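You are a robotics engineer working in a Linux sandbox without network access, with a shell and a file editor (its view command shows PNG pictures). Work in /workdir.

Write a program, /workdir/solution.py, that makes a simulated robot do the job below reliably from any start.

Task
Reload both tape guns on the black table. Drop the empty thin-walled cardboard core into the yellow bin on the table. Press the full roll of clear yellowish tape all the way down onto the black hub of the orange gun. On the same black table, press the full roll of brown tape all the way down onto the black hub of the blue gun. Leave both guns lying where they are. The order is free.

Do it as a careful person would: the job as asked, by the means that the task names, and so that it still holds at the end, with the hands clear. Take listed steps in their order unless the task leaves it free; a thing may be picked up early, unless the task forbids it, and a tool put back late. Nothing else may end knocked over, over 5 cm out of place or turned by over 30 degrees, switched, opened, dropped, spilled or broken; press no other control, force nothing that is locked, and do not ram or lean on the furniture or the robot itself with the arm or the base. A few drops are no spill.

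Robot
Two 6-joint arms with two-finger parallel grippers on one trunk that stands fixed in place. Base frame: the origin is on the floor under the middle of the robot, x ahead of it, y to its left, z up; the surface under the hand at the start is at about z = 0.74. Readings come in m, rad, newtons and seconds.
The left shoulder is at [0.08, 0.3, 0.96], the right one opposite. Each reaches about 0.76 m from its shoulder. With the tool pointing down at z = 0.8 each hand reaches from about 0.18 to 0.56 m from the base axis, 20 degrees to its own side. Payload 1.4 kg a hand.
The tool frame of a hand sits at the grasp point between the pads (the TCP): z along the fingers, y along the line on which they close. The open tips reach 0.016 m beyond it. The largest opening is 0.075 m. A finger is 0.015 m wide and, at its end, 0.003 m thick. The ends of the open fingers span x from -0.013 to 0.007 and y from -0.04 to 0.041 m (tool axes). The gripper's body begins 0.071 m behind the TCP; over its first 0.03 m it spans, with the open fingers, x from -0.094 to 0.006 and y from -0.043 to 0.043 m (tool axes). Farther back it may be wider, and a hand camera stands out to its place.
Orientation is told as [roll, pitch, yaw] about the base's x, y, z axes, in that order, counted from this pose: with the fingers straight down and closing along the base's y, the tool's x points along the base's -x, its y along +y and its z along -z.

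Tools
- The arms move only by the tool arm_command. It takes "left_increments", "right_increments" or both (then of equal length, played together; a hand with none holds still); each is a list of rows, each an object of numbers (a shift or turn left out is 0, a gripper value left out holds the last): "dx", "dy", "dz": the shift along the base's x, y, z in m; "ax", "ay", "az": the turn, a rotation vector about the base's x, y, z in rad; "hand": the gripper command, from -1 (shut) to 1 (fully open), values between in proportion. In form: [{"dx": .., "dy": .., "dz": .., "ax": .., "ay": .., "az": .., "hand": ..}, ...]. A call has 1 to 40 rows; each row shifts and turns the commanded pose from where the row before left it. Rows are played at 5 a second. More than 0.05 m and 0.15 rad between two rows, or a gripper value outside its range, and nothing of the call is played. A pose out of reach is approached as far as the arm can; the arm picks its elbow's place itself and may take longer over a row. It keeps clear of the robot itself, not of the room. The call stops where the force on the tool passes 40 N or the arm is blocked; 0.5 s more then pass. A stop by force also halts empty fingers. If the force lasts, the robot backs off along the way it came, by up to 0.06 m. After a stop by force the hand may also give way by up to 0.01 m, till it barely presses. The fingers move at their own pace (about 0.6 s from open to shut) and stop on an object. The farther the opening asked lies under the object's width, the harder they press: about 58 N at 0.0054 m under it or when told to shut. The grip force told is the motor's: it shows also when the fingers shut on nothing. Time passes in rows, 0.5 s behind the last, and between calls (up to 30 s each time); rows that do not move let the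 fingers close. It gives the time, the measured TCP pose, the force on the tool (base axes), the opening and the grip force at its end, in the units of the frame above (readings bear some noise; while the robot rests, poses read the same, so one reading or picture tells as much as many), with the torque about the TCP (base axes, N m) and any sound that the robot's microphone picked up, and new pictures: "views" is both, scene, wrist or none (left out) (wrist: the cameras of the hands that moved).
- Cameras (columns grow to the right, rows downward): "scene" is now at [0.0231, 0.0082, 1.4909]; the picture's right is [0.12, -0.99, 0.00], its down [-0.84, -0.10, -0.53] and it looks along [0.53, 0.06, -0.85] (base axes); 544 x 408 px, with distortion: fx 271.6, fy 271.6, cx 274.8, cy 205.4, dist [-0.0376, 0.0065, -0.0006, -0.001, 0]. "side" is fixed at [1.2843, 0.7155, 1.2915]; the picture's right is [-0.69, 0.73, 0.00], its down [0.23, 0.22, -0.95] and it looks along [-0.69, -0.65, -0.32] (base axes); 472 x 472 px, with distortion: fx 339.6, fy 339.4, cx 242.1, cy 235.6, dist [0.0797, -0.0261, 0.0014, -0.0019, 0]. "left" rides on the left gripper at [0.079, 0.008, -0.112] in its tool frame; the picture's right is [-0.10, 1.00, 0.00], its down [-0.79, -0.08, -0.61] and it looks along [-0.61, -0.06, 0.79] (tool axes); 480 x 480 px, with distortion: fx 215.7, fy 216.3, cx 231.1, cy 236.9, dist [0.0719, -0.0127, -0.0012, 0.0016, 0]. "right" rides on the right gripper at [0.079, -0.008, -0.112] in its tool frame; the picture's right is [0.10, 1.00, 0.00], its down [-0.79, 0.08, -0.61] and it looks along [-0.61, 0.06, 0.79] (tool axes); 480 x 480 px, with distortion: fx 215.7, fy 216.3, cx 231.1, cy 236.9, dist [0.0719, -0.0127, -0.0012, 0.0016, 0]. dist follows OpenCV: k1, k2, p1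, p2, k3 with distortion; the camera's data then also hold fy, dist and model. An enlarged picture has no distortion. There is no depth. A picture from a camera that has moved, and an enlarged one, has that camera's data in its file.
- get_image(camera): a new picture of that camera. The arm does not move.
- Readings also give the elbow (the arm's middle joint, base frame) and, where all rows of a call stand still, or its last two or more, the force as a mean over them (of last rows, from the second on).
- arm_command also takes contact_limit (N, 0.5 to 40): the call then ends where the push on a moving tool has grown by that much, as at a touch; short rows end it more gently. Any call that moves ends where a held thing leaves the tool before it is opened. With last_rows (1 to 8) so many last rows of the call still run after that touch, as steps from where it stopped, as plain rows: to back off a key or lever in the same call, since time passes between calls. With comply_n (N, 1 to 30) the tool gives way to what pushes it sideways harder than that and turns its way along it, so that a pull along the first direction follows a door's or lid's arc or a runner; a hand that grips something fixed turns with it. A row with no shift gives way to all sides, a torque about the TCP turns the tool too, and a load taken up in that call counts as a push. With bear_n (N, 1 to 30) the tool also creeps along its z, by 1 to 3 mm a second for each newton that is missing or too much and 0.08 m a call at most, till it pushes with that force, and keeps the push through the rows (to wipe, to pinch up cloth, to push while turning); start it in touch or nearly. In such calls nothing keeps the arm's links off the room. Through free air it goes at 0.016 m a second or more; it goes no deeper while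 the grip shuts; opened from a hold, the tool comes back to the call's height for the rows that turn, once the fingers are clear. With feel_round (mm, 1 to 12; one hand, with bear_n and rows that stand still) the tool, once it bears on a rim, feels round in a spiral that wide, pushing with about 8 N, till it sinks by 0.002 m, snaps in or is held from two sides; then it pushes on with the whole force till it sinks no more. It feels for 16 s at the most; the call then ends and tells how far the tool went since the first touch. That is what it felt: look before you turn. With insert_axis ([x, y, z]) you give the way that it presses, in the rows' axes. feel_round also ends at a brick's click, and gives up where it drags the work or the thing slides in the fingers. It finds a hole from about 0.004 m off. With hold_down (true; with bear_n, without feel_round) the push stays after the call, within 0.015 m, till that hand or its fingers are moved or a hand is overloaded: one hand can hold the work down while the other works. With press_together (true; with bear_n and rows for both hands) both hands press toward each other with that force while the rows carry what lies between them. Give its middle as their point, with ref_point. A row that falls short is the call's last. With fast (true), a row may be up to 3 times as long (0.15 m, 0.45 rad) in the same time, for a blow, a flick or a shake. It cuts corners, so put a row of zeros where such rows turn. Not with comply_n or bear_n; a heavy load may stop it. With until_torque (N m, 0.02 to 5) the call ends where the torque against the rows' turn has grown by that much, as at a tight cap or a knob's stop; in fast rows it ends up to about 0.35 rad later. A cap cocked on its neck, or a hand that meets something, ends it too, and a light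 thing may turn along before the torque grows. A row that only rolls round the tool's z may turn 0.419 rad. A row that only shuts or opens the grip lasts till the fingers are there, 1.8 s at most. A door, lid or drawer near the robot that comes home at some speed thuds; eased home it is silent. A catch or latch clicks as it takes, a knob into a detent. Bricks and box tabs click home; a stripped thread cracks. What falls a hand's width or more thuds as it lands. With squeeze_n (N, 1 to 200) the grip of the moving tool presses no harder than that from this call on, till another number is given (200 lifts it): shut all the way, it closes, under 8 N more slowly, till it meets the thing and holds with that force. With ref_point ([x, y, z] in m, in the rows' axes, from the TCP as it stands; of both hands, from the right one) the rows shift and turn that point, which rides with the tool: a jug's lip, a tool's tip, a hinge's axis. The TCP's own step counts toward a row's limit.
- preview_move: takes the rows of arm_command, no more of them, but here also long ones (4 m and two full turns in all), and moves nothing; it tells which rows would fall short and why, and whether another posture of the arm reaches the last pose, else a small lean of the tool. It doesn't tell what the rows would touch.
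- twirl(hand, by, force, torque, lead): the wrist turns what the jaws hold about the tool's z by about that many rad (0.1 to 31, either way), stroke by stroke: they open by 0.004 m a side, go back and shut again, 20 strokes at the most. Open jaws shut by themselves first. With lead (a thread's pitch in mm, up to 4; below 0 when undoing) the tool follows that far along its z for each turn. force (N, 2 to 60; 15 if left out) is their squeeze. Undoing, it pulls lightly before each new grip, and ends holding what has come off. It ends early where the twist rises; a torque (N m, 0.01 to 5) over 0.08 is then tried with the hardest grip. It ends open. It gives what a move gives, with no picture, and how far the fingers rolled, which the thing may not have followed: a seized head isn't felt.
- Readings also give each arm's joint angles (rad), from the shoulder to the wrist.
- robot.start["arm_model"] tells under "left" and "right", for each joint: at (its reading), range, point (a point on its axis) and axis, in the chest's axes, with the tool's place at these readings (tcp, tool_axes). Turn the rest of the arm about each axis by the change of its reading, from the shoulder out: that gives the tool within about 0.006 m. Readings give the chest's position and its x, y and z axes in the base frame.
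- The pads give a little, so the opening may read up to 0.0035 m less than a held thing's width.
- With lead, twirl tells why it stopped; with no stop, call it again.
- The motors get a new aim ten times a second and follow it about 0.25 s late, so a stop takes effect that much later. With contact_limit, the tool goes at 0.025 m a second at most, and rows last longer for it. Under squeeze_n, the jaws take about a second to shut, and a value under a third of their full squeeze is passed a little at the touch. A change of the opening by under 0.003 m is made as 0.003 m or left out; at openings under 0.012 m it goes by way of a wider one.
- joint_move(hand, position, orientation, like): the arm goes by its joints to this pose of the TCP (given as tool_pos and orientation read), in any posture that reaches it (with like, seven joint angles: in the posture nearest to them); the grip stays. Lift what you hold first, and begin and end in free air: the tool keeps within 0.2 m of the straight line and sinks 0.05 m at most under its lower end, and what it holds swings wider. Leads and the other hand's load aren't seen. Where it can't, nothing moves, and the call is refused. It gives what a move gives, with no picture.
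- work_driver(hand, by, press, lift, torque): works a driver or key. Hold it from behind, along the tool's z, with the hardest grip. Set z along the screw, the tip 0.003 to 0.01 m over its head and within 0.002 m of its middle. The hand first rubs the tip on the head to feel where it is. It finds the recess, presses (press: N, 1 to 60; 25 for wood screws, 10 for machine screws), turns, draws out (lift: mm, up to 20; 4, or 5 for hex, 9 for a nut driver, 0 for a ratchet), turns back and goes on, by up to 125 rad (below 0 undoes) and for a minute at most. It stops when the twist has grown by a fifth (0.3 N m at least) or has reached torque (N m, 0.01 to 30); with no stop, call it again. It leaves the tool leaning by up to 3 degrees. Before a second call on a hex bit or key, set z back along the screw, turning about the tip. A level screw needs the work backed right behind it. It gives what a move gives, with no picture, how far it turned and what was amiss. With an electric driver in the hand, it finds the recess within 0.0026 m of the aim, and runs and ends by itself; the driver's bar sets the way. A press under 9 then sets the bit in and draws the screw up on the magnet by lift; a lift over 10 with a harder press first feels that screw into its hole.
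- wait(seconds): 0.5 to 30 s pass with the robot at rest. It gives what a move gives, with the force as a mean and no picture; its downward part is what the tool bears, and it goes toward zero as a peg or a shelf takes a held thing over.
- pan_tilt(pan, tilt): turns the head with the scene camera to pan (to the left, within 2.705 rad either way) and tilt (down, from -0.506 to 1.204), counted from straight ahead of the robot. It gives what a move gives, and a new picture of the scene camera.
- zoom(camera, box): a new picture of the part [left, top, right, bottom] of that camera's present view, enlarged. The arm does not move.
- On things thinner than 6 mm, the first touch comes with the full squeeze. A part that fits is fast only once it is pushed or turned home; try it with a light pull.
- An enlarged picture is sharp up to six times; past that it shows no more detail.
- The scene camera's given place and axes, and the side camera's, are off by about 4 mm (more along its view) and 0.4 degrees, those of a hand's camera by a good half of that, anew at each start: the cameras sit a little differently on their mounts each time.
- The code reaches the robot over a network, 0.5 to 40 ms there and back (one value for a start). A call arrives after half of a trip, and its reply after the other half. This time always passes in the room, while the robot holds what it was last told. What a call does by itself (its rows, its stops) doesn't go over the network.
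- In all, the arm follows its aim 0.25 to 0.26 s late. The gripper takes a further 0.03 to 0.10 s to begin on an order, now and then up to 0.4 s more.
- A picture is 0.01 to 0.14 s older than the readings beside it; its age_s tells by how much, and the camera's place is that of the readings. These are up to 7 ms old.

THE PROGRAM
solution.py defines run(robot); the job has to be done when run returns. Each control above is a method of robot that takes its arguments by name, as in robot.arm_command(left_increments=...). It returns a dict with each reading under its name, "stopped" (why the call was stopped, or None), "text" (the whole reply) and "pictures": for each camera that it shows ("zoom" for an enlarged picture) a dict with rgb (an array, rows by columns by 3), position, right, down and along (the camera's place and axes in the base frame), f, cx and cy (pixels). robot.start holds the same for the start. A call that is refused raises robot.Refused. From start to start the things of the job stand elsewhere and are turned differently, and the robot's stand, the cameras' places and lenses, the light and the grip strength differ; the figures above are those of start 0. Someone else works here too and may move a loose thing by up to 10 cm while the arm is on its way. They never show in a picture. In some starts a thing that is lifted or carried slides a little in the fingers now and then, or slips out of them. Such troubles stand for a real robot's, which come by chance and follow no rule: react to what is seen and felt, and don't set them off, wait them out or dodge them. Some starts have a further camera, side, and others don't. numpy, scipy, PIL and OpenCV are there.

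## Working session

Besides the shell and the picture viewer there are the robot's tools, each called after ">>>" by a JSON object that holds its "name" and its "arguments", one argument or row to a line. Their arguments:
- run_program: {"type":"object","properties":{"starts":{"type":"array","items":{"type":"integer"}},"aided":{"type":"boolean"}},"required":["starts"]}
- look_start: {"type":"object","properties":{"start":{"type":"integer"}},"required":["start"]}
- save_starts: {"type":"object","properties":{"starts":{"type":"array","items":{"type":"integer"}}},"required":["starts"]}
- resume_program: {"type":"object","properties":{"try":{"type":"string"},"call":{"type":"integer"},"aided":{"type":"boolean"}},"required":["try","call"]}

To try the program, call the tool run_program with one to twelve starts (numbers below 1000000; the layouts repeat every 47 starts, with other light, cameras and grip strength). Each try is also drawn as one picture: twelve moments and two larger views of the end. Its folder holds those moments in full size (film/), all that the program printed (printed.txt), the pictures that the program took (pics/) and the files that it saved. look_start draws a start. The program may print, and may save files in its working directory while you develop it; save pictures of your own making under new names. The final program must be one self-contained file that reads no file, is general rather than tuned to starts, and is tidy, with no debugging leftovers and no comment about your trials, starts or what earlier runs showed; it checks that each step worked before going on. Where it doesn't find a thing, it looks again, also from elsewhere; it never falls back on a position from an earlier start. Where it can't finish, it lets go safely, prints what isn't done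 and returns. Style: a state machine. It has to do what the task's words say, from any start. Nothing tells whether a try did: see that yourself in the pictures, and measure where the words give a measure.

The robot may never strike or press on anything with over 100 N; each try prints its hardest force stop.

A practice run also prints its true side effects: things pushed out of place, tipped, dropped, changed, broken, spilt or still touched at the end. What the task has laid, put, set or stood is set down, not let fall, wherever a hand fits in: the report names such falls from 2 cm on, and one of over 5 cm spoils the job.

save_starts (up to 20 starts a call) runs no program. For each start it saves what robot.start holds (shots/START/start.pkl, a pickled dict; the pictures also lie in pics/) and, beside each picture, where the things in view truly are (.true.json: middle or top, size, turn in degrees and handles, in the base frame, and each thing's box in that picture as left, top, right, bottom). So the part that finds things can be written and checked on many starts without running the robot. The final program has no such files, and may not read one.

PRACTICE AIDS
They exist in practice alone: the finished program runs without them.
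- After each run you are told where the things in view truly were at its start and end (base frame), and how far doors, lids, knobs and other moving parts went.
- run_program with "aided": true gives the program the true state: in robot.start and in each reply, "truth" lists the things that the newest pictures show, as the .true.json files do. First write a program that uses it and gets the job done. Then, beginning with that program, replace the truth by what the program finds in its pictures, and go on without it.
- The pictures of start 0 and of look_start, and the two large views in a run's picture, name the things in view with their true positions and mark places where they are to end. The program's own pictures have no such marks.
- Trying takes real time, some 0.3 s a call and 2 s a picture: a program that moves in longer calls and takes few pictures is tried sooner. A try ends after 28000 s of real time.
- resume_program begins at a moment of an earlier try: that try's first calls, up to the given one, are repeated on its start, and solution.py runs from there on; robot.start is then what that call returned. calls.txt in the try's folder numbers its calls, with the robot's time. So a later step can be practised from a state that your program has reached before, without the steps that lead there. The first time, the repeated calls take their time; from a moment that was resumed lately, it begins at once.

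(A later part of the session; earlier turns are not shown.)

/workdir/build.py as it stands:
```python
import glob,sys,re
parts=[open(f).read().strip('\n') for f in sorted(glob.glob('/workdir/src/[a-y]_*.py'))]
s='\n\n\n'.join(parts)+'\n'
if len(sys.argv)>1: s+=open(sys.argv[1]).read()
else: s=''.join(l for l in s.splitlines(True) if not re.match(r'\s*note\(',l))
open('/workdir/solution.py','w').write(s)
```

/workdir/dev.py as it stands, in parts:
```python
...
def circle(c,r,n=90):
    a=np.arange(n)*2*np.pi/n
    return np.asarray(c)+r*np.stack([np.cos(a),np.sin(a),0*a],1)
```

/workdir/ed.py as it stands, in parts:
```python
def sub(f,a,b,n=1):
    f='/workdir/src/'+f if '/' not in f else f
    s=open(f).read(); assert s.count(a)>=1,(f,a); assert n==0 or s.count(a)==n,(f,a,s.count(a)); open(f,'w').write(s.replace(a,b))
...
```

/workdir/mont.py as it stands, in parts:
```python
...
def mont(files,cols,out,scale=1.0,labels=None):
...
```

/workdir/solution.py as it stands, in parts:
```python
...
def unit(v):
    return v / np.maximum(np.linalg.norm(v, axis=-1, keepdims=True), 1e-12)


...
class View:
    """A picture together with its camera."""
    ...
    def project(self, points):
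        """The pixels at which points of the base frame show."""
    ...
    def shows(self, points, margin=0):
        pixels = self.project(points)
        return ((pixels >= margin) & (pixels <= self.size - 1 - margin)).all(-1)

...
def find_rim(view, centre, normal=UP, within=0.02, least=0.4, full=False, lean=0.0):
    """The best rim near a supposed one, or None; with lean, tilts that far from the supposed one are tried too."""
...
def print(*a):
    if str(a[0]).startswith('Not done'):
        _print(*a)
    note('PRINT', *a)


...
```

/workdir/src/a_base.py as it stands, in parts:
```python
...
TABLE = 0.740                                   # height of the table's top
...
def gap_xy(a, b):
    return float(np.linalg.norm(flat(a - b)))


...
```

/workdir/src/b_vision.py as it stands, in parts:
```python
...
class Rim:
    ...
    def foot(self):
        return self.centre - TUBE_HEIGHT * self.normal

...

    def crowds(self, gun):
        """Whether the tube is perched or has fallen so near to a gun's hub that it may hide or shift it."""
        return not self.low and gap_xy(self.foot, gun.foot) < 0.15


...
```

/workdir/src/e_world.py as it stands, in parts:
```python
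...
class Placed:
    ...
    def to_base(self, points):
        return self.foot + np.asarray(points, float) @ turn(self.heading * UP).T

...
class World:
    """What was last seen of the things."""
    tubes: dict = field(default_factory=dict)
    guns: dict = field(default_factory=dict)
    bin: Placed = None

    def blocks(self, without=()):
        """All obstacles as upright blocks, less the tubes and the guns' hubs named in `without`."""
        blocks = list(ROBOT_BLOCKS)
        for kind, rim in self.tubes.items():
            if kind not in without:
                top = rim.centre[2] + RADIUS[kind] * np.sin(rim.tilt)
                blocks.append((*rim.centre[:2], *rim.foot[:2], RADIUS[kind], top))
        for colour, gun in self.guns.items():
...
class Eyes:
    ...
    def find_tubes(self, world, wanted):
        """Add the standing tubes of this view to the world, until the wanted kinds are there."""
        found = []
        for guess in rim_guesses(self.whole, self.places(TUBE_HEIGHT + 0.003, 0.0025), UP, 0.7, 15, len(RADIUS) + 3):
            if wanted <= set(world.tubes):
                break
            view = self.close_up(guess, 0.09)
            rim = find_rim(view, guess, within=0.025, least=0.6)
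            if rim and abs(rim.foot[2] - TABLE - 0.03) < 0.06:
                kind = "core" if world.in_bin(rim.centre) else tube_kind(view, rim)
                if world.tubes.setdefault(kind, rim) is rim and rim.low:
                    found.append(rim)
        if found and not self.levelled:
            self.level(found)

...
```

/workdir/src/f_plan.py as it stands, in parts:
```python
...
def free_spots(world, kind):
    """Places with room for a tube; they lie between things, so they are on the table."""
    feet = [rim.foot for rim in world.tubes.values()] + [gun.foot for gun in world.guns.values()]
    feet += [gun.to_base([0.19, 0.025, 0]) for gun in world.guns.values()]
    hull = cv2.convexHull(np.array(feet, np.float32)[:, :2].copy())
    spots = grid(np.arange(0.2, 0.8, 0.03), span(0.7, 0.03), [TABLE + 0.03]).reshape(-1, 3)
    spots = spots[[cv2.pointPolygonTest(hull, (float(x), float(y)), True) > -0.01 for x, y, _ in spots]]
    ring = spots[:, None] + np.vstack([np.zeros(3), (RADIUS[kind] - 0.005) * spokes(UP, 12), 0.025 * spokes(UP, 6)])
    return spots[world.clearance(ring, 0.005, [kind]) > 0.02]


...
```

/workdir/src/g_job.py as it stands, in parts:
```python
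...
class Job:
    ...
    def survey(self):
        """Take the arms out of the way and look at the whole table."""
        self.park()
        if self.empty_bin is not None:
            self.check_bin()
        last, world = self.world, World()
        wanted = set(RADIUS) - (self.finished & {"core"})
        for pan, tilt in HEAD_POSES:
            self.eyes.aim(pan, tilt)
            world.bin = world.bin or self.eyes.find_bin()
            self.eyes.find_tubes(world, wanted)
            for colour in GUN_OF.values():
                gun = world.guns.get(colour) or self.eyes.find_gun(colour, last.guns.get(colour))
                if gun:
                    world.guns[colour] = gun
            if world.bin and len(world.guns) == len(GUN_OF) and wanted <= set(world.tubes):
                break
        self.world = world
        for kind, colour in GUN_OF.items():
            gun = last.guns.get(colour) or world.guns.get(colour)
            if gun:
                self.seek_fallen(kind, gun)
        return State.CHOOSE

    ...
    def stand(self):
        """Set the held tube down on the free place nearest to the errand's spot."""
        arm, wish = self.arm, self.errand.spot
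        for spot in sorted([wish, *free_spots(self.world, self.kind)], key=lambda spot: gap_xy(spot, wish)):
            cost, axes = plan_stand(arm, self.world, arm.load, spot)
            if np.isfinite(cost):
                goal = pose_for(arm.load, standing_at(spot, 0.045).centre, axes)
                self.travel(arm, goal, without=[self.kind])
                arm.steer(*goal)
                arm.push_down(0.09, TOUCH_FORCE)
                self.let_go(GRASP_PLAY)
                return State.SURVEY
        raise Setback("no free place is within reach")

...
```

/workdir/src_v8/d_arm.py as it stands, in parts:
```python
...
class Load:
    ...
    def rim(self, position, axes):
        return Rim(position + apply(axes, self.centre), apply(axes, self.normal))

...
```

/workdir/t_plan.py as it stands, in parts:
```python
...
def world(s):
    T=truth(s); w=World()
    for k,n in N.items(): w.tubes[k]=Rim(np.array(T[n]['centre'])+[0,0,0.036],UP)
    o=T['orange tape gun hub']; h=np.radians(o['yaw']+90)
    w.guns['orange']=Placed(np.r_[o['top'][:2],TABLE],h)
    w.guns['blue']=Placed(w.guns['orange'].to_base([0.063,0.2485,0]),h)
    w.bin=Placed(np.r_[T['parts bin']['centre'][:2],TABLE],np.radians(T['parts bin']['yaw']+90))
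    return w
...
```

```bash
cd /workdir && grep -n "TRUE\|pan_tilt\|zoom\|world" runs/032_start20/log.txt | cut -c1-200 | awk -F: '$1>=150 && $1<=260' | head -90; ls runs/032_start20; ls runs/032_start20/pics | head -80 | tr '\n' ' '
```

```text
153:      # 75 pan_tilt {'pan': 0.0, 'tilt': 0.95}
154:      # 76 zoom scene
155:      # 77 zoom scene
156:      # 78 zoom scene
157:      # 79 zoom scene
158:      # 80 zoom scene
159:      # 81 zoom scene
160:      # 82 zoom scene
161:      # 83 zoom scene
162:      # 84 zoom scene
163:      # 85 zoom scene
164:      # 86 zoom scene
165:      # 87 pan_tilt {'pan': 0.6, 'tilt': 0.95}
166:      # 88 zoom scene
167:      # 89 zoom scene
168:      # 90 zoom scene
169:      # 91 zoom scene
170:      # 92 zoom scene
171:      # 93 zoom scene
172:      # 94 zoom scene
173:      # 95 zoom scene
174:      # 96 zoom scene
175:      # 97 zoom scene
176:      # 98 pan_tilt {'pan': -0.6, 'tilt': 0.95}
177:      # 99 zoom scene
178:      # 100 zoom scene
179:      # 101 zoom scene
180:      # 102 zoom scene
181:      # 103 zoom scene
182:      # 104 zoom scene
183:      # 105 zoom scene
184:      # 106 zoom scene
185:      # 107 zoom scene
186:      # 108 zoom scene
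187:      # 109 pan_tilt {'pan': 0.0, 'tilt': 0.7}
188:      # 110 zoom scene
189:      # 111 zoom scene
190:      # 112 zoom scene
191:      # 113 zoom scene
192:      # 114 pan_tilt {'pan': 0.0, 'tilt': 1.2}
193:      # 115 zoom scene
194:      # 116 zoom scene
195:      # 117 zoom scene
196:      # 118 zoom scene
197:      # world {'brown': ([373.1, 336.8, 811.4], np.float64(0.2)), 'core': ([846.3, -305.2, 815.0], np.float64(0.2)), 'clear': ([768.2, -471.3, 795.1], np.float64(43.1))} {'blue': [521.0, 267.0]} (
200:      # 119 pan_tilt {'pan': 0.47357852774046943, 'tilt': 0.95}
201:      # 120 zoom scene
219:      #    TRUE brown [0.362, 0.338, 0.776] t0 yNone
221:      #    TRUE brown [0.355, 0.336, 0.777] t1 yNone
223:      #    TRUE brown [0.351, 0.336, 0.791] t2 yNone
225:      #    TRUE brown [0.361, 0.338, 0.824] t0 yNone
232:      #    TRUE brown [0.513, 0.278, 0.919] t2 yNone
237:      # 135 zoom scene
240:      #    TRUE brown [0.509, 0.269, 0.901] t1 yNone
241:      # 137 zoom scene
244:      #    TRUE brown [0.51, 0.269, 0.884] t0 yNone
245:      # 139 zoom scene
248:      #    TRUE brown [0.512, 0.27, 0.874] t0 yNone
249:      # 141 zoom scene
252:      #    TRUE brown [0.511, 0.271, 0.86] t0 yNone
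253:      # 143 zoom scene
258:      #    TRUE brown [0.508, 0.266, 0.871] t1 yNone
260:      #    TRUE brown [0.508, 0.272, 0.782] t0 yNone | Bhub [0.508, 0.271, 0.746] tNone y-90.0
calls.txt
film
film.png
log.pkl
log.txt
pics
printed.txt
solution.py
000_left.json 000_left.png 000_right.json 000_right.png 000_scene.json 000_scene.png 000_side.json 000_side.png 004_scene.json 004_scene.png 005_zoom.json 005_zoom.png 006_zoom.json 006_zoom.png 007_zoom.json 007_zoom.png 008_zoom.json 008_zoom.png 009_zoom.json 009_zoom.png 010_scene.json 010_scene.png 011_zoom.json 011_zoom.png 014_right.json 014_right.png 016_right.json 016_right.png 018_right.json 018_right.png 024_right.json 024_right.png 027_scene.json 027_scene.png 028_right.json 028_right.png 029_zoom.json 029_zoom.png 040_scene.json 040_scene.png 041_zoom.json 041_zoom.png 042_scene.json 042_scene.png 043_zoom.json 043_zoom.png 044_zoom.json 044_zoom.png 045_zoom.json 045_zoom.png 046_zoom.json 046_zoom.png 047_scene.json 047_scene.png 048_zoom.json 048_zoom.png 050_right.json 050_right.png 053_right.json 053_right.png 055_right.json 055_right.png 061_right.json 061_right.png 064_scene.json 064_scene.png 065_right.json 065_right.png 066_zoom.json 066_zoom.png 068_zoom.json 068_zoom.png 070_zoom.json 070_zoom.png 072_zoom.json 072_zoom.png 075_zoom.json 075_zoom.png 087_scene.json 087_scene.png 
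```

```bash
cd /workdir && ls runs/032_start20/pics | grep png | tr '\n' ' '; cat mont.py
```

```text
000_left.png 000_right.png 000_scene.png 000_side.png 004_scene.png 005_zoom.png 006_zoom.png 007_zoom.png 008_zoom.png 009_zoom.png 010_scene.png 011_zoom.png 014_right.png 016_right.png 018_right.png 024_right.png 027_scene.png 028_right.png 029_zoom.png 040_scene.png 041_zoom.png 042_scene.png 043_zoom.png 044_zoom.png 045_zoom.png 046_zoom.png 047_scene.png 048_zoom.png 050_right.png 053_right.png 055_right.png 061_right.png 064_scene.png 065_right.png 066_zoom.png 068_zoom.png 070_zoom.png 072_zoom.png 075_zoom.png 087_scene.png 088_zoom.png 089_zoom.png 090_zoom.png 091_zoom.png 092_zoom.png 093_zoom.png 094_zoom.png 095_zoom.png 096_zoom.png 097_zoom.png 098_zoom.png 099_scene.png 100_zoom.png 101_zoom.png 102_zoom.png 103_zoom.png 104_zoom.png 105_zoom.png 106_zoom.png 107_zoom.png 108_zoom.png 109_zoom.png 110_scene.png 111_zoom.png 112_zoom.png 113_zoom.png 114_zoom.png 115_zoom.png 116_zoom.png 117_zoom.png 118_zoom.png 119_zoom.png 120_zoom.png 121_scene.png 122_zoom.png 123_zoom.png 124_zoom.png 125_zoom.png 126_scene.png 127_zoom.png 128_zoom.png 129_zoom.png 130_zoom.png 131_scene.png 132_zoom.png 134_left.png 136_left.png 139_left.png 144_left.png 147_scene.png 148_left.png 149_zoom.png 151_zoom.png 153_zoom.png 155_zoom.png 157_zoom.png 169_scene.png 170_zoom.png 171_zoom.png 172_zoom.png 173_zoom.png 174_zoom.png 175_zoom.png 176_zoom.png 177_zoom.png 178_zoom.png 179_zoom.png 180_scene.png 181_zoom.png 182_zoom.png 183_zoom.png 184_zoom.png 185_zoom.png 186_zoom.png 187_zoom.png 188_zoom.png 189_zoom.png 190_scene.png 191_zoom.png 192_zoom.png 193_zoom.png 194_zoom.png 195_zoom.png 196_zoom.png 197_zoom.png 198_zoom.png 199_zoom.png 200_scene.png 201_zoom.png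 202_zoom.png 203_zoom.png 204_zoom.png 205_zoom.png 206_zoom.png 207_zoom.png 208_zoom.png 209_zoom.png 210_scene.png 211_zoom.png 212_zoom.png 213_zoom.png 214_zoom.png 215_zoom.png 216_zoom.png 217_zoom.png 218_zoom.png 219_zoom.png 221_left.png 223_left.png 237_scene.png 238_zoom.png 239_zoom.png 240_zoom.png 241_zoom.png 242_zoom.png 243_zoom.png 244_zoom.png 245_zoom.png 246_zoom.png 247_zoom.png 248_scene.png 249_zoom.png 250_zoom.png 251_zoom.png 252_zoom.png 253_zoom.png 254_zoom.png 255_zoom.png 256_zoom.png 257_zoom.png 258_scene.png 259_zoom.png 260_zoom.png 261_zoom.png 262_zoom.png 263_zoom.png 264_zoom.png 265_zoom.png 266_zoom.png 267_zoom.png 268_scene.png 269_zoom.png 270_zoom.png 271_zoom.png 272_zoom.png 273_zoom.png 274_zoom.png 275_zoom.png 276_zoom.png 277_zoom.png 278_scene.png 279_zoom.png 280_zoom.png 281_zoom.png 282_zoom.png 283_zoom.png 284_zoom.png 285_zoom.png 286_zoom.png 287_zoom.png import sys,cv2,numpy as np
def mont(files,cols,out,scale=1.0,labels=None):
    ims=[cv2.imread(f) if isinstance(f,str) else f for f in files]
    h=max(i.shape[0] for i in ims); w=max(i.shape[1] for i in ims)
    rows=(len(ims)+cols-1)//cols
    M=np.zeros((rows*h,cols*w,3),np.uint8)
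    for k,i in enumerate(ims):
        i=i.copy()
        if labels: cv2.putText(i,str(labels[k]),(4,16),0,0.55,(0,255,255),1)
        M[k//cols*h:k//cols*h+i.shape[0],k%cols*w:k%cols*w+i.shape[1]]=i
    if scale!=1: M=cv2.resize(M,None,fx=scale,fy=scale,interpolation=cv2.INTER_CUBIC if scale>1 else cv2.INTER_AREA)
    cv2.imwrite(out,M)
if __name__=='__main__':
    mont(sys.argv[4:],int(sys.argv[1]),sys.argv[2],float(sys.argv[3]),[f.split('/')[-1][:-4] for f in sys.argv[4:]])
```

```bash
cd /workdir && cat dev.py | head -60; cat > /tmp/f.py <<'E'
import sys; sys.path.insert(0,'/workdir')
import json,cv2,numpy as np
import solution as S
from mont import mont
d='/workdir/runs/032_start20/pics/'
p=np.array([.7682,-.4713,.7951])
out=[];lab=[]
for n in range(88,131):
    import os
    f=d+'%03d_zoom'%n
    if not os.path.exists(f+'.png'): continue
    j=json.load(open(f+'.json')); j['rgb']=cv2.imread(f+'.png')[...,::-1]
    v=S.View(j)
    if v.shows(p,120):
        im=cv2.imread(f+'.png'); px=v.project(p); cv2.circle(im,tuple(int(a) for a in px),4,(0,0,255),-1)
        out.append(im);lab.append(n)
print(lab)
mont(out[:4]+[d+'087_scene.png'],3,'/workdir/v/f20.png',0.8,lab[:4]+['scene'])
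E
python3 /tmp/f.py
```

```text
import numpy as np, cv2, json, pickle, glob
from scipy.spatial.transform import Rotation as Rot
from scipy.optimize import least_squares
from scipy.ndimage import map_coordinates, gaussian_filter1d
R0=np.diag([-1.,1,-1])
def rv(v): return Rot.from_rotvec(v).as_matrix()
def loadpic(f):
    f=f[:-4] if f.endswith('.png') else f
    d=json.load(open(f+'.json'))
    for k in ('position','right','down','along','dist'):
        if k in d: d[k]=np.array(d[k],float)
    d['rgb']=cv2.imread(f+'.png')[:,:,::-1].copy()
    return d
def truth(s):
    T={}
    for f in glob.glob(f'/workdir/shots/{s%47}/pics/*.true.json'):
        for t in json.load(open(f))['things']: T[t['name']]=t
    return T
class Cam:
    def __init__(s,d):
        s.rgb=d['rgb']; s.p=np.array(d['position'],float); s.R=Rot.from_matrix(np.array([d['right'],d['down'],d['along']]).T).as_matrix()
        s.f=np.array([d['f'],d.get('fy',d['f'])]); s.c=np.array([d['cx'],d['cy']]); s.k=np.array(d.get('dist',np.zeros(5)),float)
    def proj(s,P,p=None,R=None):
        q=(np.asarray(P,float)-(s.p if p is None else p))@(s.R if R is None else R)
        x=q[...,0]/q[...,2];y=q[...,1]/q[...,2];r=x*x+y*y;k=s.k
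        g=1+r*(k[0]+r*(k[1]+r*k[4]))
        return np.stack([x*g+2*k[2]*x*y+k[3]*(r+2*x*x),y*g+k[2]*(r+2*y*y)+2*k[3]*x*y],-1)*s.f+s.c
def circle(c,r,n=90):
    a=np.arange(n)*2*np.pi/n
    return np.asarray(c)+r*np.stack([np.cos(a),np.sin(a),0*a],1)
[116]
```

View /workdir/v/f20.png

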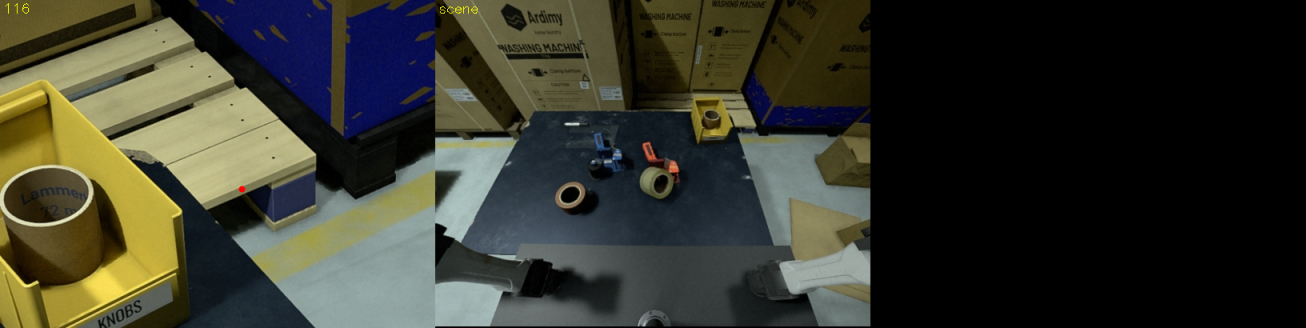

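```bash
cd /workdir && cat ed.py && cat > /tmp/f.py <<'E'
import sys; sys.path.insert(0,'/workdir')
import json,cv2,numpy as np
import solution as S
d='/workdir/runs/032_start20/pics/'
p=np.array([.7682,-.4713,.7951])
f=d+'116_zoom'
j=json.load(open(f+'.json')); j['rgb']=cv2.imread(f+'.png')[...,::-1]
v=S.View(j)
mid=v.position+ (v.axes@np.r_[(v.size/2-v.middle)/v.focal,1]); ray=mid-v.position
g=v.position+ray*(0.815-v.position[2])/ray[2]
r=S.find_rim(v,g,within=.025,least=.6)
print(g,r, r and r.normal@S.unit(v.position-r.centre))
E
python3 /tmp/f.py
```

```text
def sub(f,a,b,n=1):
    f='/workdir/src/'+f if '/' not in f else f
    s=open(f).read(); assert s.count(a)>=1,(f,a); assert n==0 or s.count(a)==n,(f,a,s.count(a)); open(f,'w').write(s.replace(a,b))
def between(f,a,b,new):
    """replace from the start of a up to (not including) b"""
    f='/workdir/src/'+f if '/' not in f else f
    s=open(f).read(); i=s.index(a); j=len(s) if b is None else s.index(b,i); open(f,'w').write(s[:i]+new+s[j:])
[ 0.8 -0.5  0.8] None None
```

```bash
cd /workdir && cat > /tmp/f.py <<'E'
import sys; sys.path.insert(0,'/workdir')
import json,cv2,numpy as np
import solution as S
np.set_printoptions(precision=3)
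d='/workdir/runs/032_start20/pics/'
p=np.array([.7682,-.4713,.7951])
f=d+'116_zoom'
j=json.load(open(f+'.json')); j['rgb']=cv2.imread(f+'.png')[...,::-1]
v=S.View(j)
mid=v.position+ (v.axes@np.r_[(v.size/2-v.middle)/v.focal,1]); ray=mid-v.position
g=v.position+ray*(0.815-v.position[2])/ray[2]
rng=np.random.default_rng(0)
for k in range(30):
    r=S.find_rim(v,g+np.r_[rng.normal(0,.002,2),0],within=.025,least=.5)
    if r: print(g,r.centre,np.degrees(r.tilt),r.support, r.normal@S.unit(v.position-r.centre))
E
python3 /tmp/f.py
```

```text
[ 0.79  -0.46   0.815] [ 0.76  -0.466  0.798] 43.04320111359578 0.7555555555555555 -0.00045852268953766416
```

```bash
cd /workdir && cp -r src src_v9 && cat > /tmp/e.py <<'E'
import sys; sys.path.insert(0,'/workdir')
from ed import *
sub('e_world.py','''            if rim and abs(rim.foot[2] - TABLE - 0.03) < 0.06:
''','''            if rim and abs(rim.foot[2] - TABLE - 0.03) < 0.06 and rim.faces(view):
''')
sub('b_vision.py','''    def crowds(self, gun):''','''    def faces(self, view):
        """Whether a camera looks into the tube; seen edge-on, any bright line would pass for a rim."""
        return self.normal @ unit(view.position - self.centre) > 0.2

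    def crowds(self, gun):''')
sub('e_world.py','''    """What was last seen of the things."""
    tubes: dict = field(default_factory=dict)
    guns: dict = field(default_factory=dict)
    bin: Placed = None
''','''    """What was last seen of the things, and the places where tubes have stood, which are on the table."""
    tubes: dict = field(default_factory=dict)
    guns: dict = field(default_factory=dict)
    bin: Placed = None
    ground: list = field(default_factory=list)
''')
sub('e_world.py','''                    found.append(rim)
        if found''','''                    found.append(rim)
                    world.ground.append(rim.foot)
        if found''')
sub('g_job.py','last, world = self.world, World()','last, world = self.world, World(ground=self.world.ground)')
sub('f_plan.py','''    """Places with room for a tube; they lie between things, so they are on the table."""
    feet = [rim.foot for rim in world.tubes.values()] + [gun.foot for gun in world.guns.values()]
    feet += [gun.to_base([0.19, 0.025, 0]) for gun in world.guns.values()]
''','''    """Places with room for a tube; they lie between where things stand or stood, so they are on the table."""
    feet = world.ground + [gun.to_base(end) for gun in world.guns.values() for end in ([0, 0, 0], [0.19, 0.025, 0])]
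''')
sub('g_job.py','''        arm, wish = self.arm, self.errand.spot
        for spot in sorted([wish, *free_spots(self.world, self.kind)], key=lambda spot: gap_xy(spot, wish)):
''','''        arm, last = self.arm, self.world.tubes[self.kind]
        spots = [*free_spots(self.world, self.kind), *([last.foot] if last.low else [])]
        for spot in sorted(spots, key=lambda spot: gap_xy(spot, self.errand.spot)):
''')
E
python3 /tmp/e.py && python3 build.py dev_perch.py && grep -n "free_spots\|world.ground\|World(" src/*.py t_plan.py
```

```text
src/e_world.py:145:                    world.ground.append(rim.foot)
src/f_plan.py:174:def free_spots(world, kind):
src/f_plan.py:176:    feet = world.ground + [gun.to_base(end) for gun in world.guns.values() for end in ([0, 0, 0], [0.19, 0.025, 0])]
src/f_plan.py:188:    for spot in free_spots(world, kind):
src/g_job.py:38:        self.world = World()
src/g_job.py:157:        last, world = self.world, World(ground=self.world.ground)
src/g_job.py:304:        spots = [*free_spots(self.world, self.kind), *([last.foot] if last.low else [])]
t_plan.py:9:    T=truth(s); w=World()
```

```bash
cd /workdir && cat > /tmp/e.py <<'E'
import sys; sys.path.insert(0,'/workdir')
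from ed import *
sub('f_plan.py','''    feet = world.ground + [gun.to_base(end) for gun in world.guns.values() for end in ([0, 0, 0], [0.19, 0.025, 0])]
''','''    feet = world.ground + [rim.foot for rim in world.tubes.values()] + [gun.foot for gun in world.guns.values()]
    feet += [gun.to_base([0.19, 0.025, 0]) for gun in world.guns.values()]
''')
E
python3 /tmp/e.py && python3 build.py dev_perch.py && python3 -c "import solution"
```

```text
(no output)
```

>>> {"name": "run_program", "arguments": {
  "starts": [33,20,2,41],
  "aided": true
}}

```text
start 33: the program ran to its end; ended at 385 s after 363 calls; force stops 0; side effects: none; picture: runs/033_start33/film.png
truly, at the start (base frame, m): empty tape core middle [0.249, -0.126, 0.776], turned -26.0 degrees; parts bin middle [0.747, -0.319, 0.802], turned -84.0 degrees; clear tape roll middle [0.516, -0.274, 0.776], turned -174.0 degrees; orange tape gun hub top [0.497, -0.078, 0.746], turned -90.0 degrees; brown tape stock roll middle [0.523, 0.291, 0.776], turned 172.0 degrees; blue tape gun hub top [0.56, 0.17, 0.747], turned -90.0 degrees; first clear tape length middle [0.461, -0.291, 0.776], turned to -0.0 degrees (shut 0.0, open 140.0); second clear tape length middle [0.471, -0.31, 0.776], turned to -0.0 degrees (shut 0.0, open 140.0); third clear tape length middle [0.487, -0.324, 0.776], turned to 0.0 degrees (shut 0.0, open 140.0); fourth clear tape length middle [0.507, -0.331, 0.776], turned to 0.0 degrees (shut 0.0, open 140.0); fifth clear tape length middle [0.529, -0.33, 0.776], turned to -0.0 degrees (shut 0.0, open 140.0); orange gun wiper middle [0.496, -0.196, 0.782], turned to 0.0 degrees (shut -20.0, open 50.0); sixth clear tape length middle [0.548, -0.321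, 0.776], turned to 0.0 degrees (shut 0.0, open 140.0); blue gun brake knob middle [0.56, 0.17, 0.823], turned to 0.0 degrees (shut 0.0, open 180.0); orange gun roller middle [0.561, -0.176, 0.782], turned to -0.0 degrees (shut 0.0, open 360.0); blue gun hub middle [0.56, 0.17, 0.777], turned to -0.1 degrees (shut 0.0, open 360.0)
truly, at the end (base frame, m): empty tape core middle [0.766, -0.324, 0.78], turned -99.0 degrees; parts bin middle [0.747, -0.319, 0.802], turned -84.0 degrees; clear tape roll middle [0.491, -0.079, 0.782], turned 150.0 degrees; orange tape gun hub top [0.491, -0.079, 0.746], turned -89.0 degrees; brown tape stock roll middle [0.561, 0.169, 0.782], turned 169.0 degrees; blue tape gun hub top [0.56, 0.169, 0.746], turned -89.0 degrees
truly, parts that move: first clear tape length turns from 0 (shut) to 140 (open) degrees: -0 at the start, -0.1 to -0 on the way, 0 at the end; second clear tape length turns from 0 (shut) to 140 (open) degrees: -0 at the start, -0.1 to -0 on the way, -0 at the end; third clear tape length turns from 0 (shut) to 140 (open) degrees: 0 at the start, -0.1 to 0 on the way, -0 at the end; fourth clear tape length turns from 0 (shut) to 140 (open) degrees: 0 at the start, 0 to 0 on the way, 0 at the end; fifth clear tape length turns from 0 (shut) to 140 (open) degrees: -0 at the start, -0 to -0 on the way, -0 at the end; orange gun wiper turns from -20 (shut) to 50 (open) degrees: 0 at the start, 0 to 0 on the way, -0 at the end; sixth clear tape length turns from 0 (shut) to 140 (open) degrees: 0 at the start, 0 to 0 on the way, 0 at the end; blue gun brake knob turns from 0 (shut) to 180 (open) degrees: 0 at the start, 0 to 0 on the way, 0 at the end

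start 20: the program ran to its end; ended at 362 s after 286 calls; force stops 0; side effects: none; picture: runs/033_start20/film.png
truly, at the start (base frame, m): empty tape core middle [0.306, -0.005, 0.776], turned 52.0 degrees; parts bin middle [0.81, -0.284, 0.802], turned -87.0 degrees; clear tape roll middle [0.471, -0.35, 0.776], turned 17.0 degrees; orange tape gun hub top [0.447, 0.022, 0.746], turned -90.0 degrees; brown tape stock roll middle [0.362, 0.339, 0.776], turned 9.0 degrees; blue tape gun hub top [0.51, 0.27, 0.747], turned -90.0 degrees; seventh clear tape length middle [0.418, -0.327, 0.776], turned to 0.0 degrees (shut 0.0, open 140.0); sixth clear tape length middle [0.43, -0.31, 0.776], turned to 0.0 degrees (shut 0.0, open 140.0); eighth clear tape length middle [0.414, -0.348, 0.776], turned to 0.0 degrees (shut 0.0, open 140.0); fifth clear tape length middle [0.448, -0.297, 0.776], turned to -0.0 degrees (shut 0.0, open 140.0); clear tape end middle [0.417, -0.369, 0.776], turned to 0.0 degrees (shut 0.0, open 140.0); blue gun brake knob middle [0.51, 0.27, 0.823], turned to 0.0 degrees (shut 0.0, open 180.0); blue gun hub middle [0.51, 0.27, 0.777], turned to -0.1 degrees (shut 0.0, open 360.0); blue gun hub spring middle [0.528, 0.301, 0.778], slid to -0.0 (shut 0.0, open 0.004); blue gun wiper middle [0.509, 0.152, 0.782], turned to -0.0 degrees (shut -20.0, open 50.0); orange gun wiper middle [0.446, -0.096, 0.782], turned to 0.0 degrees (shut -20.0, open 50.0)
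truly, at the end (base frame, m): empty tape core middle [0.807, -0.31, 0.78], turned 57.0 degrees; parts bin middle [0.81, -0.284, 0.802], turned -87.0 degrees; clear tape roll middle [0.449, 0.013, 0.782], turned 51.0 degrees; orange tape gun hub top [0.448, 0.012, 0.746], turned -87.0 degrees; brown tape stock roll middle [0.511, 0.267, 0.782], turned 31.0 degrees; blue tape gun hub top [0.51, 0.267, 0.746], turned -89.0 degrees
truly, parts that move: seventh clear tape length turns from 0 (shut) to 140 (open) degrees: 0 at the start, 0 to 0 on the way, 0 at the end; sixth clear tape length turns from 0 (shut) to 140 (open) degrees: 0 at the start, 0 to 0 on the way, 0 at the end; eighth clear tape length turns from 0 (shut) to 140 (open) degrees: 0 at the start, 0 to 0 on the way, 0 at the end; fifth clear tape length turns from 0 (shut) to 140 (open) degrees: -0 at the start, -0 to -0 on the way, -0 at the end; clear tape end turns from 0 (shut) to 140 (open) degrees: 0 at the start, 0 to 0 on the way, 0 at the end; blue gun brake knob turns from 0 (shut) to 180 (open) degrees: 0 at the start, 0 to 0 on the way, 0 at the end; blue gun hub turns from 0 (shut) to 360 (open) degrees: -0.1 at the start, -0.2 to -0 on the way, -0.2 at the end; blue gun hub spring slides from 0 (shut) to 4 (open) mm: -0 at the start, -0 to 1.7 on the way, 1.6 at the end

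start 2: the program ran to its end; ended at 292 s after 244 calls; force stops 0; side effects: none; picture: runs/033_start2/film.png
truly, at the start (base frame, m): empty tape core middle [0.285, -0.122, 0.776], turned -115.0 degrees; parts bin middle [0.804, -0.381, 0.802], turned 108.0 degrees; clear tape roll middle [0.541, -0.312, 0.776], turned -131.0 degrees; orange tape gun hub top [0.447, -0.078, 0.746], turned -90.0 degrees; brown tape stock roll middle [0.391, 0.465, 0.776], turned 111.0 degrees; blue tape gun hub top [0.51, 0.17, 0.747], turned -90.0 degrees; orange gun wiper middle [0.446, -0.196, 0.782], turned to 0.0 degrees (shut -20.0, open 50.0); first clear tape length middle [0.512, -0.362, 0.776], turned to -0.0 degrees (shut 0.0, open 140.0); blue gun brake knob middle [0.51, 0.17, 0.823], turned to 0.0 degrees (shut 0.0, open 180.0); orange gun roller middle [0.511, -0.176, 0.782], turned to -0.0 degrees (shut 0.0, open 360.0); blue gun hub spring middle [0.528, 0.201, 0.778], slid to -0.0 (shut 0.0, open 0.004); blue gun hub middle [0.51, 0.17, 0.777], turned to -0.1 degrees (shut 0.0, open 360.0); orange gun tape guide middle [0.538, -0.158, 0.786], turned to -0.2 degrees (shut 0.0, open 38.0); orange gun brake knob middle [0.447, -0.078, 0.823], turned to 0.0 degrees (shut 0.0, open 180.0); orange gun hub middle [0.447, -0.079, 0.777], turned to -0.0 degrees (shut 0.0, open 360.0); orange gun hub spring middle [0.465, -0.047, 0.778], slid to -0.0 (shut 0.0, open 0.004)
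truly, at the end (base frame, m): empty tape core middle [0.809, -0.393, 0.78], turned -151.0 degrees; parts bin middle [0.804, -0.381, 0.802], turned 108.0 degrees; clear tape roll middle [0.431, -0.075, 0.832], turned -121.0 degrees; orange tape gun hub top [0.448, -0.079, 0.746], turned -90.0 degrees; brown tape stock roll middle [0.494, 0.173, 0.831], turned 70.0 degrees; blue tape gun hub top [0.51, 0.17, 0.746], turned -90.0 degrees
truly, parts that move: orange gun wiper turns from -20 (shut) to 50 (open) degrees: 0 at the start, 0 to 0 on the way, 0 at the end; first clear tape length turns from 0 (shut) to 140 (open) degrees: -0 at the start, -0.1 to -0 on the way, -0 at the end; blue gun brake knob turns from 0 (shut) to 180 (open) degrees: 0 at the start, 0 to 0 on the way, 0 at the end; orange gun roller turns from 0 (shut) to 360 (open) degrees: -0 at the start, -0 to -0 on the way, -0 at the end; blue gun hub spring slides from 0 (shut) to 4 (open) mm: -0 at the start, -0 to 0.3 on the way, 0.3 at the end; blue gun hub turns from 0 (shut) to 360 (open) degrees: -0.1 at the start, -5.8 to -0.1 on the way, -5.8 at the end; orange gun tape guide turns from 0 (shut) to 38 (open) degrees: -0.2 at the start, -0.2 to -0.2 on the way, -0.2 at the end; orange gun brake knob turns from 0 (shut) to 180 (open) degrees: 0 at the start, 0 to 0 on the way, 0 at the end
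Not done: the clear roll is not pressed home on the orange gun.
Not done: the brown roll is not pressed home on the blue gun.

start 41: the program ran to its end; ended at 562 s after 493 calls; force stops 0; side effects: none; picture: runs/033_start41/film.png
truly, at the start (base frame, m): empty tape core middle [0.271, -0.105, 0.776], turned -107.0 degrees; parts bin middle [0.822, -0.262, 0.802], turned 5.0 degrees; clear tape roll middle [0.548, -0.199, 0.776], turned -53.0 degrees; orange tape gun hub top [0.447, 0.022, 0.746], turned -90.0 degrees; brown tape stock roll middle [0.326, 0.554, 0.776], turned -19.0 degrees; blue tape gun hub top [0.51, 0.27, 0.747], turned -90.0 degrees; blue gun brake knob middle [0.51, 0.27, 0.823], turned to 0.0 degrees (shut 0.0, open 180.0); blue gun hub middle [0.51, 0.27, 0.777], turned to -0.1 degrees (shut 0.0, open 360.0); blue gun hub spring middle [0.528, 0.301, 0.778], slid to -0.0 (shut 0.0, open 0.004); blue gun wiper middle [0.509, 0.152, 0.782], turned to -0.0 degrees (shut -20.0, open 50.0); orange gun wiper middle [0.446, -0.096, 0.782], turned to 0.0 degrees (shut -20.0, open 50.0); blue gun roller middle [0.574, 0.172, 0.782], turned to 1.9 degrees (shut 0.0, open 360.0); blue gun tape guide middle [0.601, 0.19, 0.786], turned to -0.2 degrees (shut 0.0, open 38.0); blue tape gun middle [0.6, 0.232, 0.782], turned -90.0 degrees; orange gun roller middle [0.511, -0.076, 0.782], turned to -0.0 degrees (shut 0.0, open 360.0); orange gun hub spring middle [0.465, 0.053, 0.778], slid to -0.0 (shut 0.0, open 0.004)
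truly, at the end (base frame, m): empty tape core middle [0.834, -0.235, 0.786], turned -148.0 degrees; parts bin middle [0.822, -0.262, 0.802], turned 5.0 degrees; clear tape roll middle [0.443, 0.018, 0.782], turned 38.0 degrees; orange tape gun hub top [0.443, 0.017, 0.746], turned -87.0 degrees; brown tape stock roll middle [0.501, 0.271, 0.782], turned -48.0 degrees; blue tape gun hub top [0.5, 0.27, 0.746], turned -89.0 degrees
truly, parts that move: blue gun brake knob turns from 0 (shut) to 180 (open) degrees: 0 at the start, 0 to 0 on the way, 0 at the end; blue gun hub turns from 0 (shut) to 360 (open) degrees: -0.1 at the start, -4.4 to -0.1 on the way, -4.4 at the end; blue gun hub spring slides from 0 (shut) to 4 (open) mm: -0 at the start, -0 to 1.4 on the way, 1.2 at the end; blue gun wiper turns from -20 (shut) to 50 (open) degrees: -0 at the start, -0 to -0 on the way, 0 at the end; orange gun wiper turns from -20 (shut) to 50 (open) degrees: 0 at the start, 0 to 0 on the way, -0 at the end; blue gun roller turns from 0 (shut) to 360 (open) degrees: 1.9 at the start, 1.8 to 1.9 on the way, 1.8 at the end; blue gun tape guide turns from 0 (shut) to 38 (open) degrees: -0.2 at the start, -0.2 to -0.2 on the way, -0.2 at the end; orange gun roller turns from 0 (shut) to 360 (open) degrees: -0 at the start, -0 to -0 on the way, -0 at the end
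```

```bash
cd /workdir && grep -v "zoom scene\|arm_command\|cpu\|pan_tilt\|get_image\|align\|bias" runs/033_start2/log.txt | cut -c1-260 | sed -n 20,90p
```

```text
      # ===== APPROACH core
      # way 109.253 low 0.0 z 0.975 0.975 0.99 0.99 0.885
      # miss [ 1.9  4.5 -0.5] [ 0.7  2.  -3.1 -8.9 -0.4 15.9]
      # ===== GRASP core
      #    TRUE core [0.336, -0.107, 0.777] t1 yNone
      #    TRUE core [0.33, -0.11, 0.779] t2 yNone
      #    TRUE core [0.335, -0.107, 0.797] t1 yNone
      #    TRUE core [0.337, -0.107, 0.826] t1 yNone
      # load [-4.4 39.8 -3.6] [-36.5  -1.2 -44.1] depth 21.512 0.733
      # ===== DROP core
      # way 49.686 low 0.0 z 0.855 1.08 1.083 0.971 0.971
      #    TRUE core [0.773, -0.39, 0.956] t31 yNone
      # new paint yellow 0 3111
      # load [-4.8 40.6 -3.2] [-36.3  -1.  -44.3] depth 21.612 0.733
      # drop shift [ 1.8  3.7 -7.7] sink 0.08 aim [ 29.1  -0.4 125.4]
      #    TRUE core [0.782, -0.393, 0.915] t33 yNone
      #    TRUE core [0.781, -0.391, 0.863] t32 yNone
      #    TRUE core [0.809, -0.393, 0.78] t0 yNone
      # ===== SURVEY core
      # way 68.858 low 0.0 z 0.975 0.975 0.99 0.99 0.975
      # core patch 5697
      # world {'brown': ([397.7, 466.5, 811.5], np.float64(0.2)), 'clear': ([545.6, -310.7, 812.1], np.float64(0.2))} {'orange': [452.5, -77.0], 'blue': [516.5, 171.5]} ([0.812, -0.378], 197)
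      # ===== CHOOSE core
      # errand clear right pitch 25 side 1 yaw -10 cost 0.431 hub None
      # ===== APPROACH clear
      # way 131.522 low 0.0 z 0.977 0.977 0.986 0.986 0.881
      # miss [-0.9 -0.9 -1.3] [ 0.5  1.7 -6.5  6.6 19.  -2. ]
      # ===== GRASP clear
      #    TRUE clear [0.541, -0.311, 0.776] t0 yNone
      #    TRUE clear [0.526, -0.31, 0.78] t4 yNone
      #    TRUE clear [0.537, -0.312, 0.82] t2 yNone
      # load [-4.7 48.3 -4.5] [-24.5  -0.6 -51.8] depth 23.008 0.754
      # ===== ALIGN clear
      # way 58.131 low 0.0 z 0.87 0.96 0.962 0.961 0.946
      #    TRUE clear [0.439, -0.086, 0.899] t2 yNone
      # new paint orange 0 1039
      # load [-4.3 48.2 -4.7] [-24.5  -0.6 -51.8] depth 23.04 0.695
      #    TRUE clear [0.445, -0.079, 0.902] t1 yNone
      #    TRUE clear [0.448, -0.077, 0.893] t1 yNone
      #    TRUE clear [0.446, -0.078, 0.876] t1 yNone
      #    TRUE clear [0.448, -0.077, 0.859] t0 yNone
      #    TRUE clear [0.447, -0.077, 0.859] t0 yNone
      # HACK drop clear [-10.3   9.5  14. ]
      #    TRUE clear [0.433, -0.07, 0.857] t2 yNone
      #    TRUE clear [0.431, -0.075, 0.832] t23 yNone | Ohub [0.448, -0.079, 0.746] tNone y-90.0
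      # PRINT Setback in MOUNT: hack drop.
      # ===== RECOVER clear
      # ===== SURVEY clear
      # way 127.052 low 0.0 z 0.966 0.981 0.981 0.975 0.975
      # fallen clear [452.5 -78.  829.3] [474.9 -81.1 773.6] 12.522 1.197
      # world {'brown': ([397.7, 466.6, 811.5], np.float64(0.2)), 'core': ([814.0, -392.0, 814.6], np.float64(0.1)), 'clear': ([482.4, -79.0, 808.8], np.float64(12.5))} {'orange': [452.0, -78.0], 'blue': [516.5, 171.5]} ([0.812, -0.377], 199)
      # ===== CHOOSE clear
      # errand brown left pitch 25 side -1 yaw 30 cost 0.189 hub None
      # ===== APPROACH brown
      # way 129.201 low 0.0 z 0.976 0.976 0.985 0.985 0.88
      # miss [-1.7 -0.3 -0.5] [-1.2 -2.1 -5.2 -1.8 14.8  4. ]
      # ===== GRASP brown
      #    TRUE brown [0.4, 0.47, 0.777] t1 yNone
      #    TRUE brown [0.397, 0.469, 0.776] t0 yNone
      #    TRUE brown [0.383, 0.46, 0.783] t3 yNone
      #    TRUE brown [0.399, 0.472, 0.824] t0 yNone
      # load [-12.  -44.3  -1.3] [-24.    0.7 -52. ] depth 23.111 0.552
      # ===== ALIGN brown
      # way 57.351 low 0.162 z 0.865 0.955 0.961 0.961 0.946
      #    TRUE brown [0.497, 0.175, 0.916] t2 yNone
      # new paint blue 0 388
      # load [-11.7 -44.1  -1.4] [-23.9   0.5 -52.1] depth 23.243 0.7
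      #    TRUE brown [0.508, 0.172, 0.896] t1 yNone
      #    TRUE brown [0.515, 0.17, 0.892] t1 yNone
      #    TRUE brown [0.508, 0.17, 0.87] t0 yNone
      #    TRUE brown [0.511, 0.169, 0.861] t0 yNone
```

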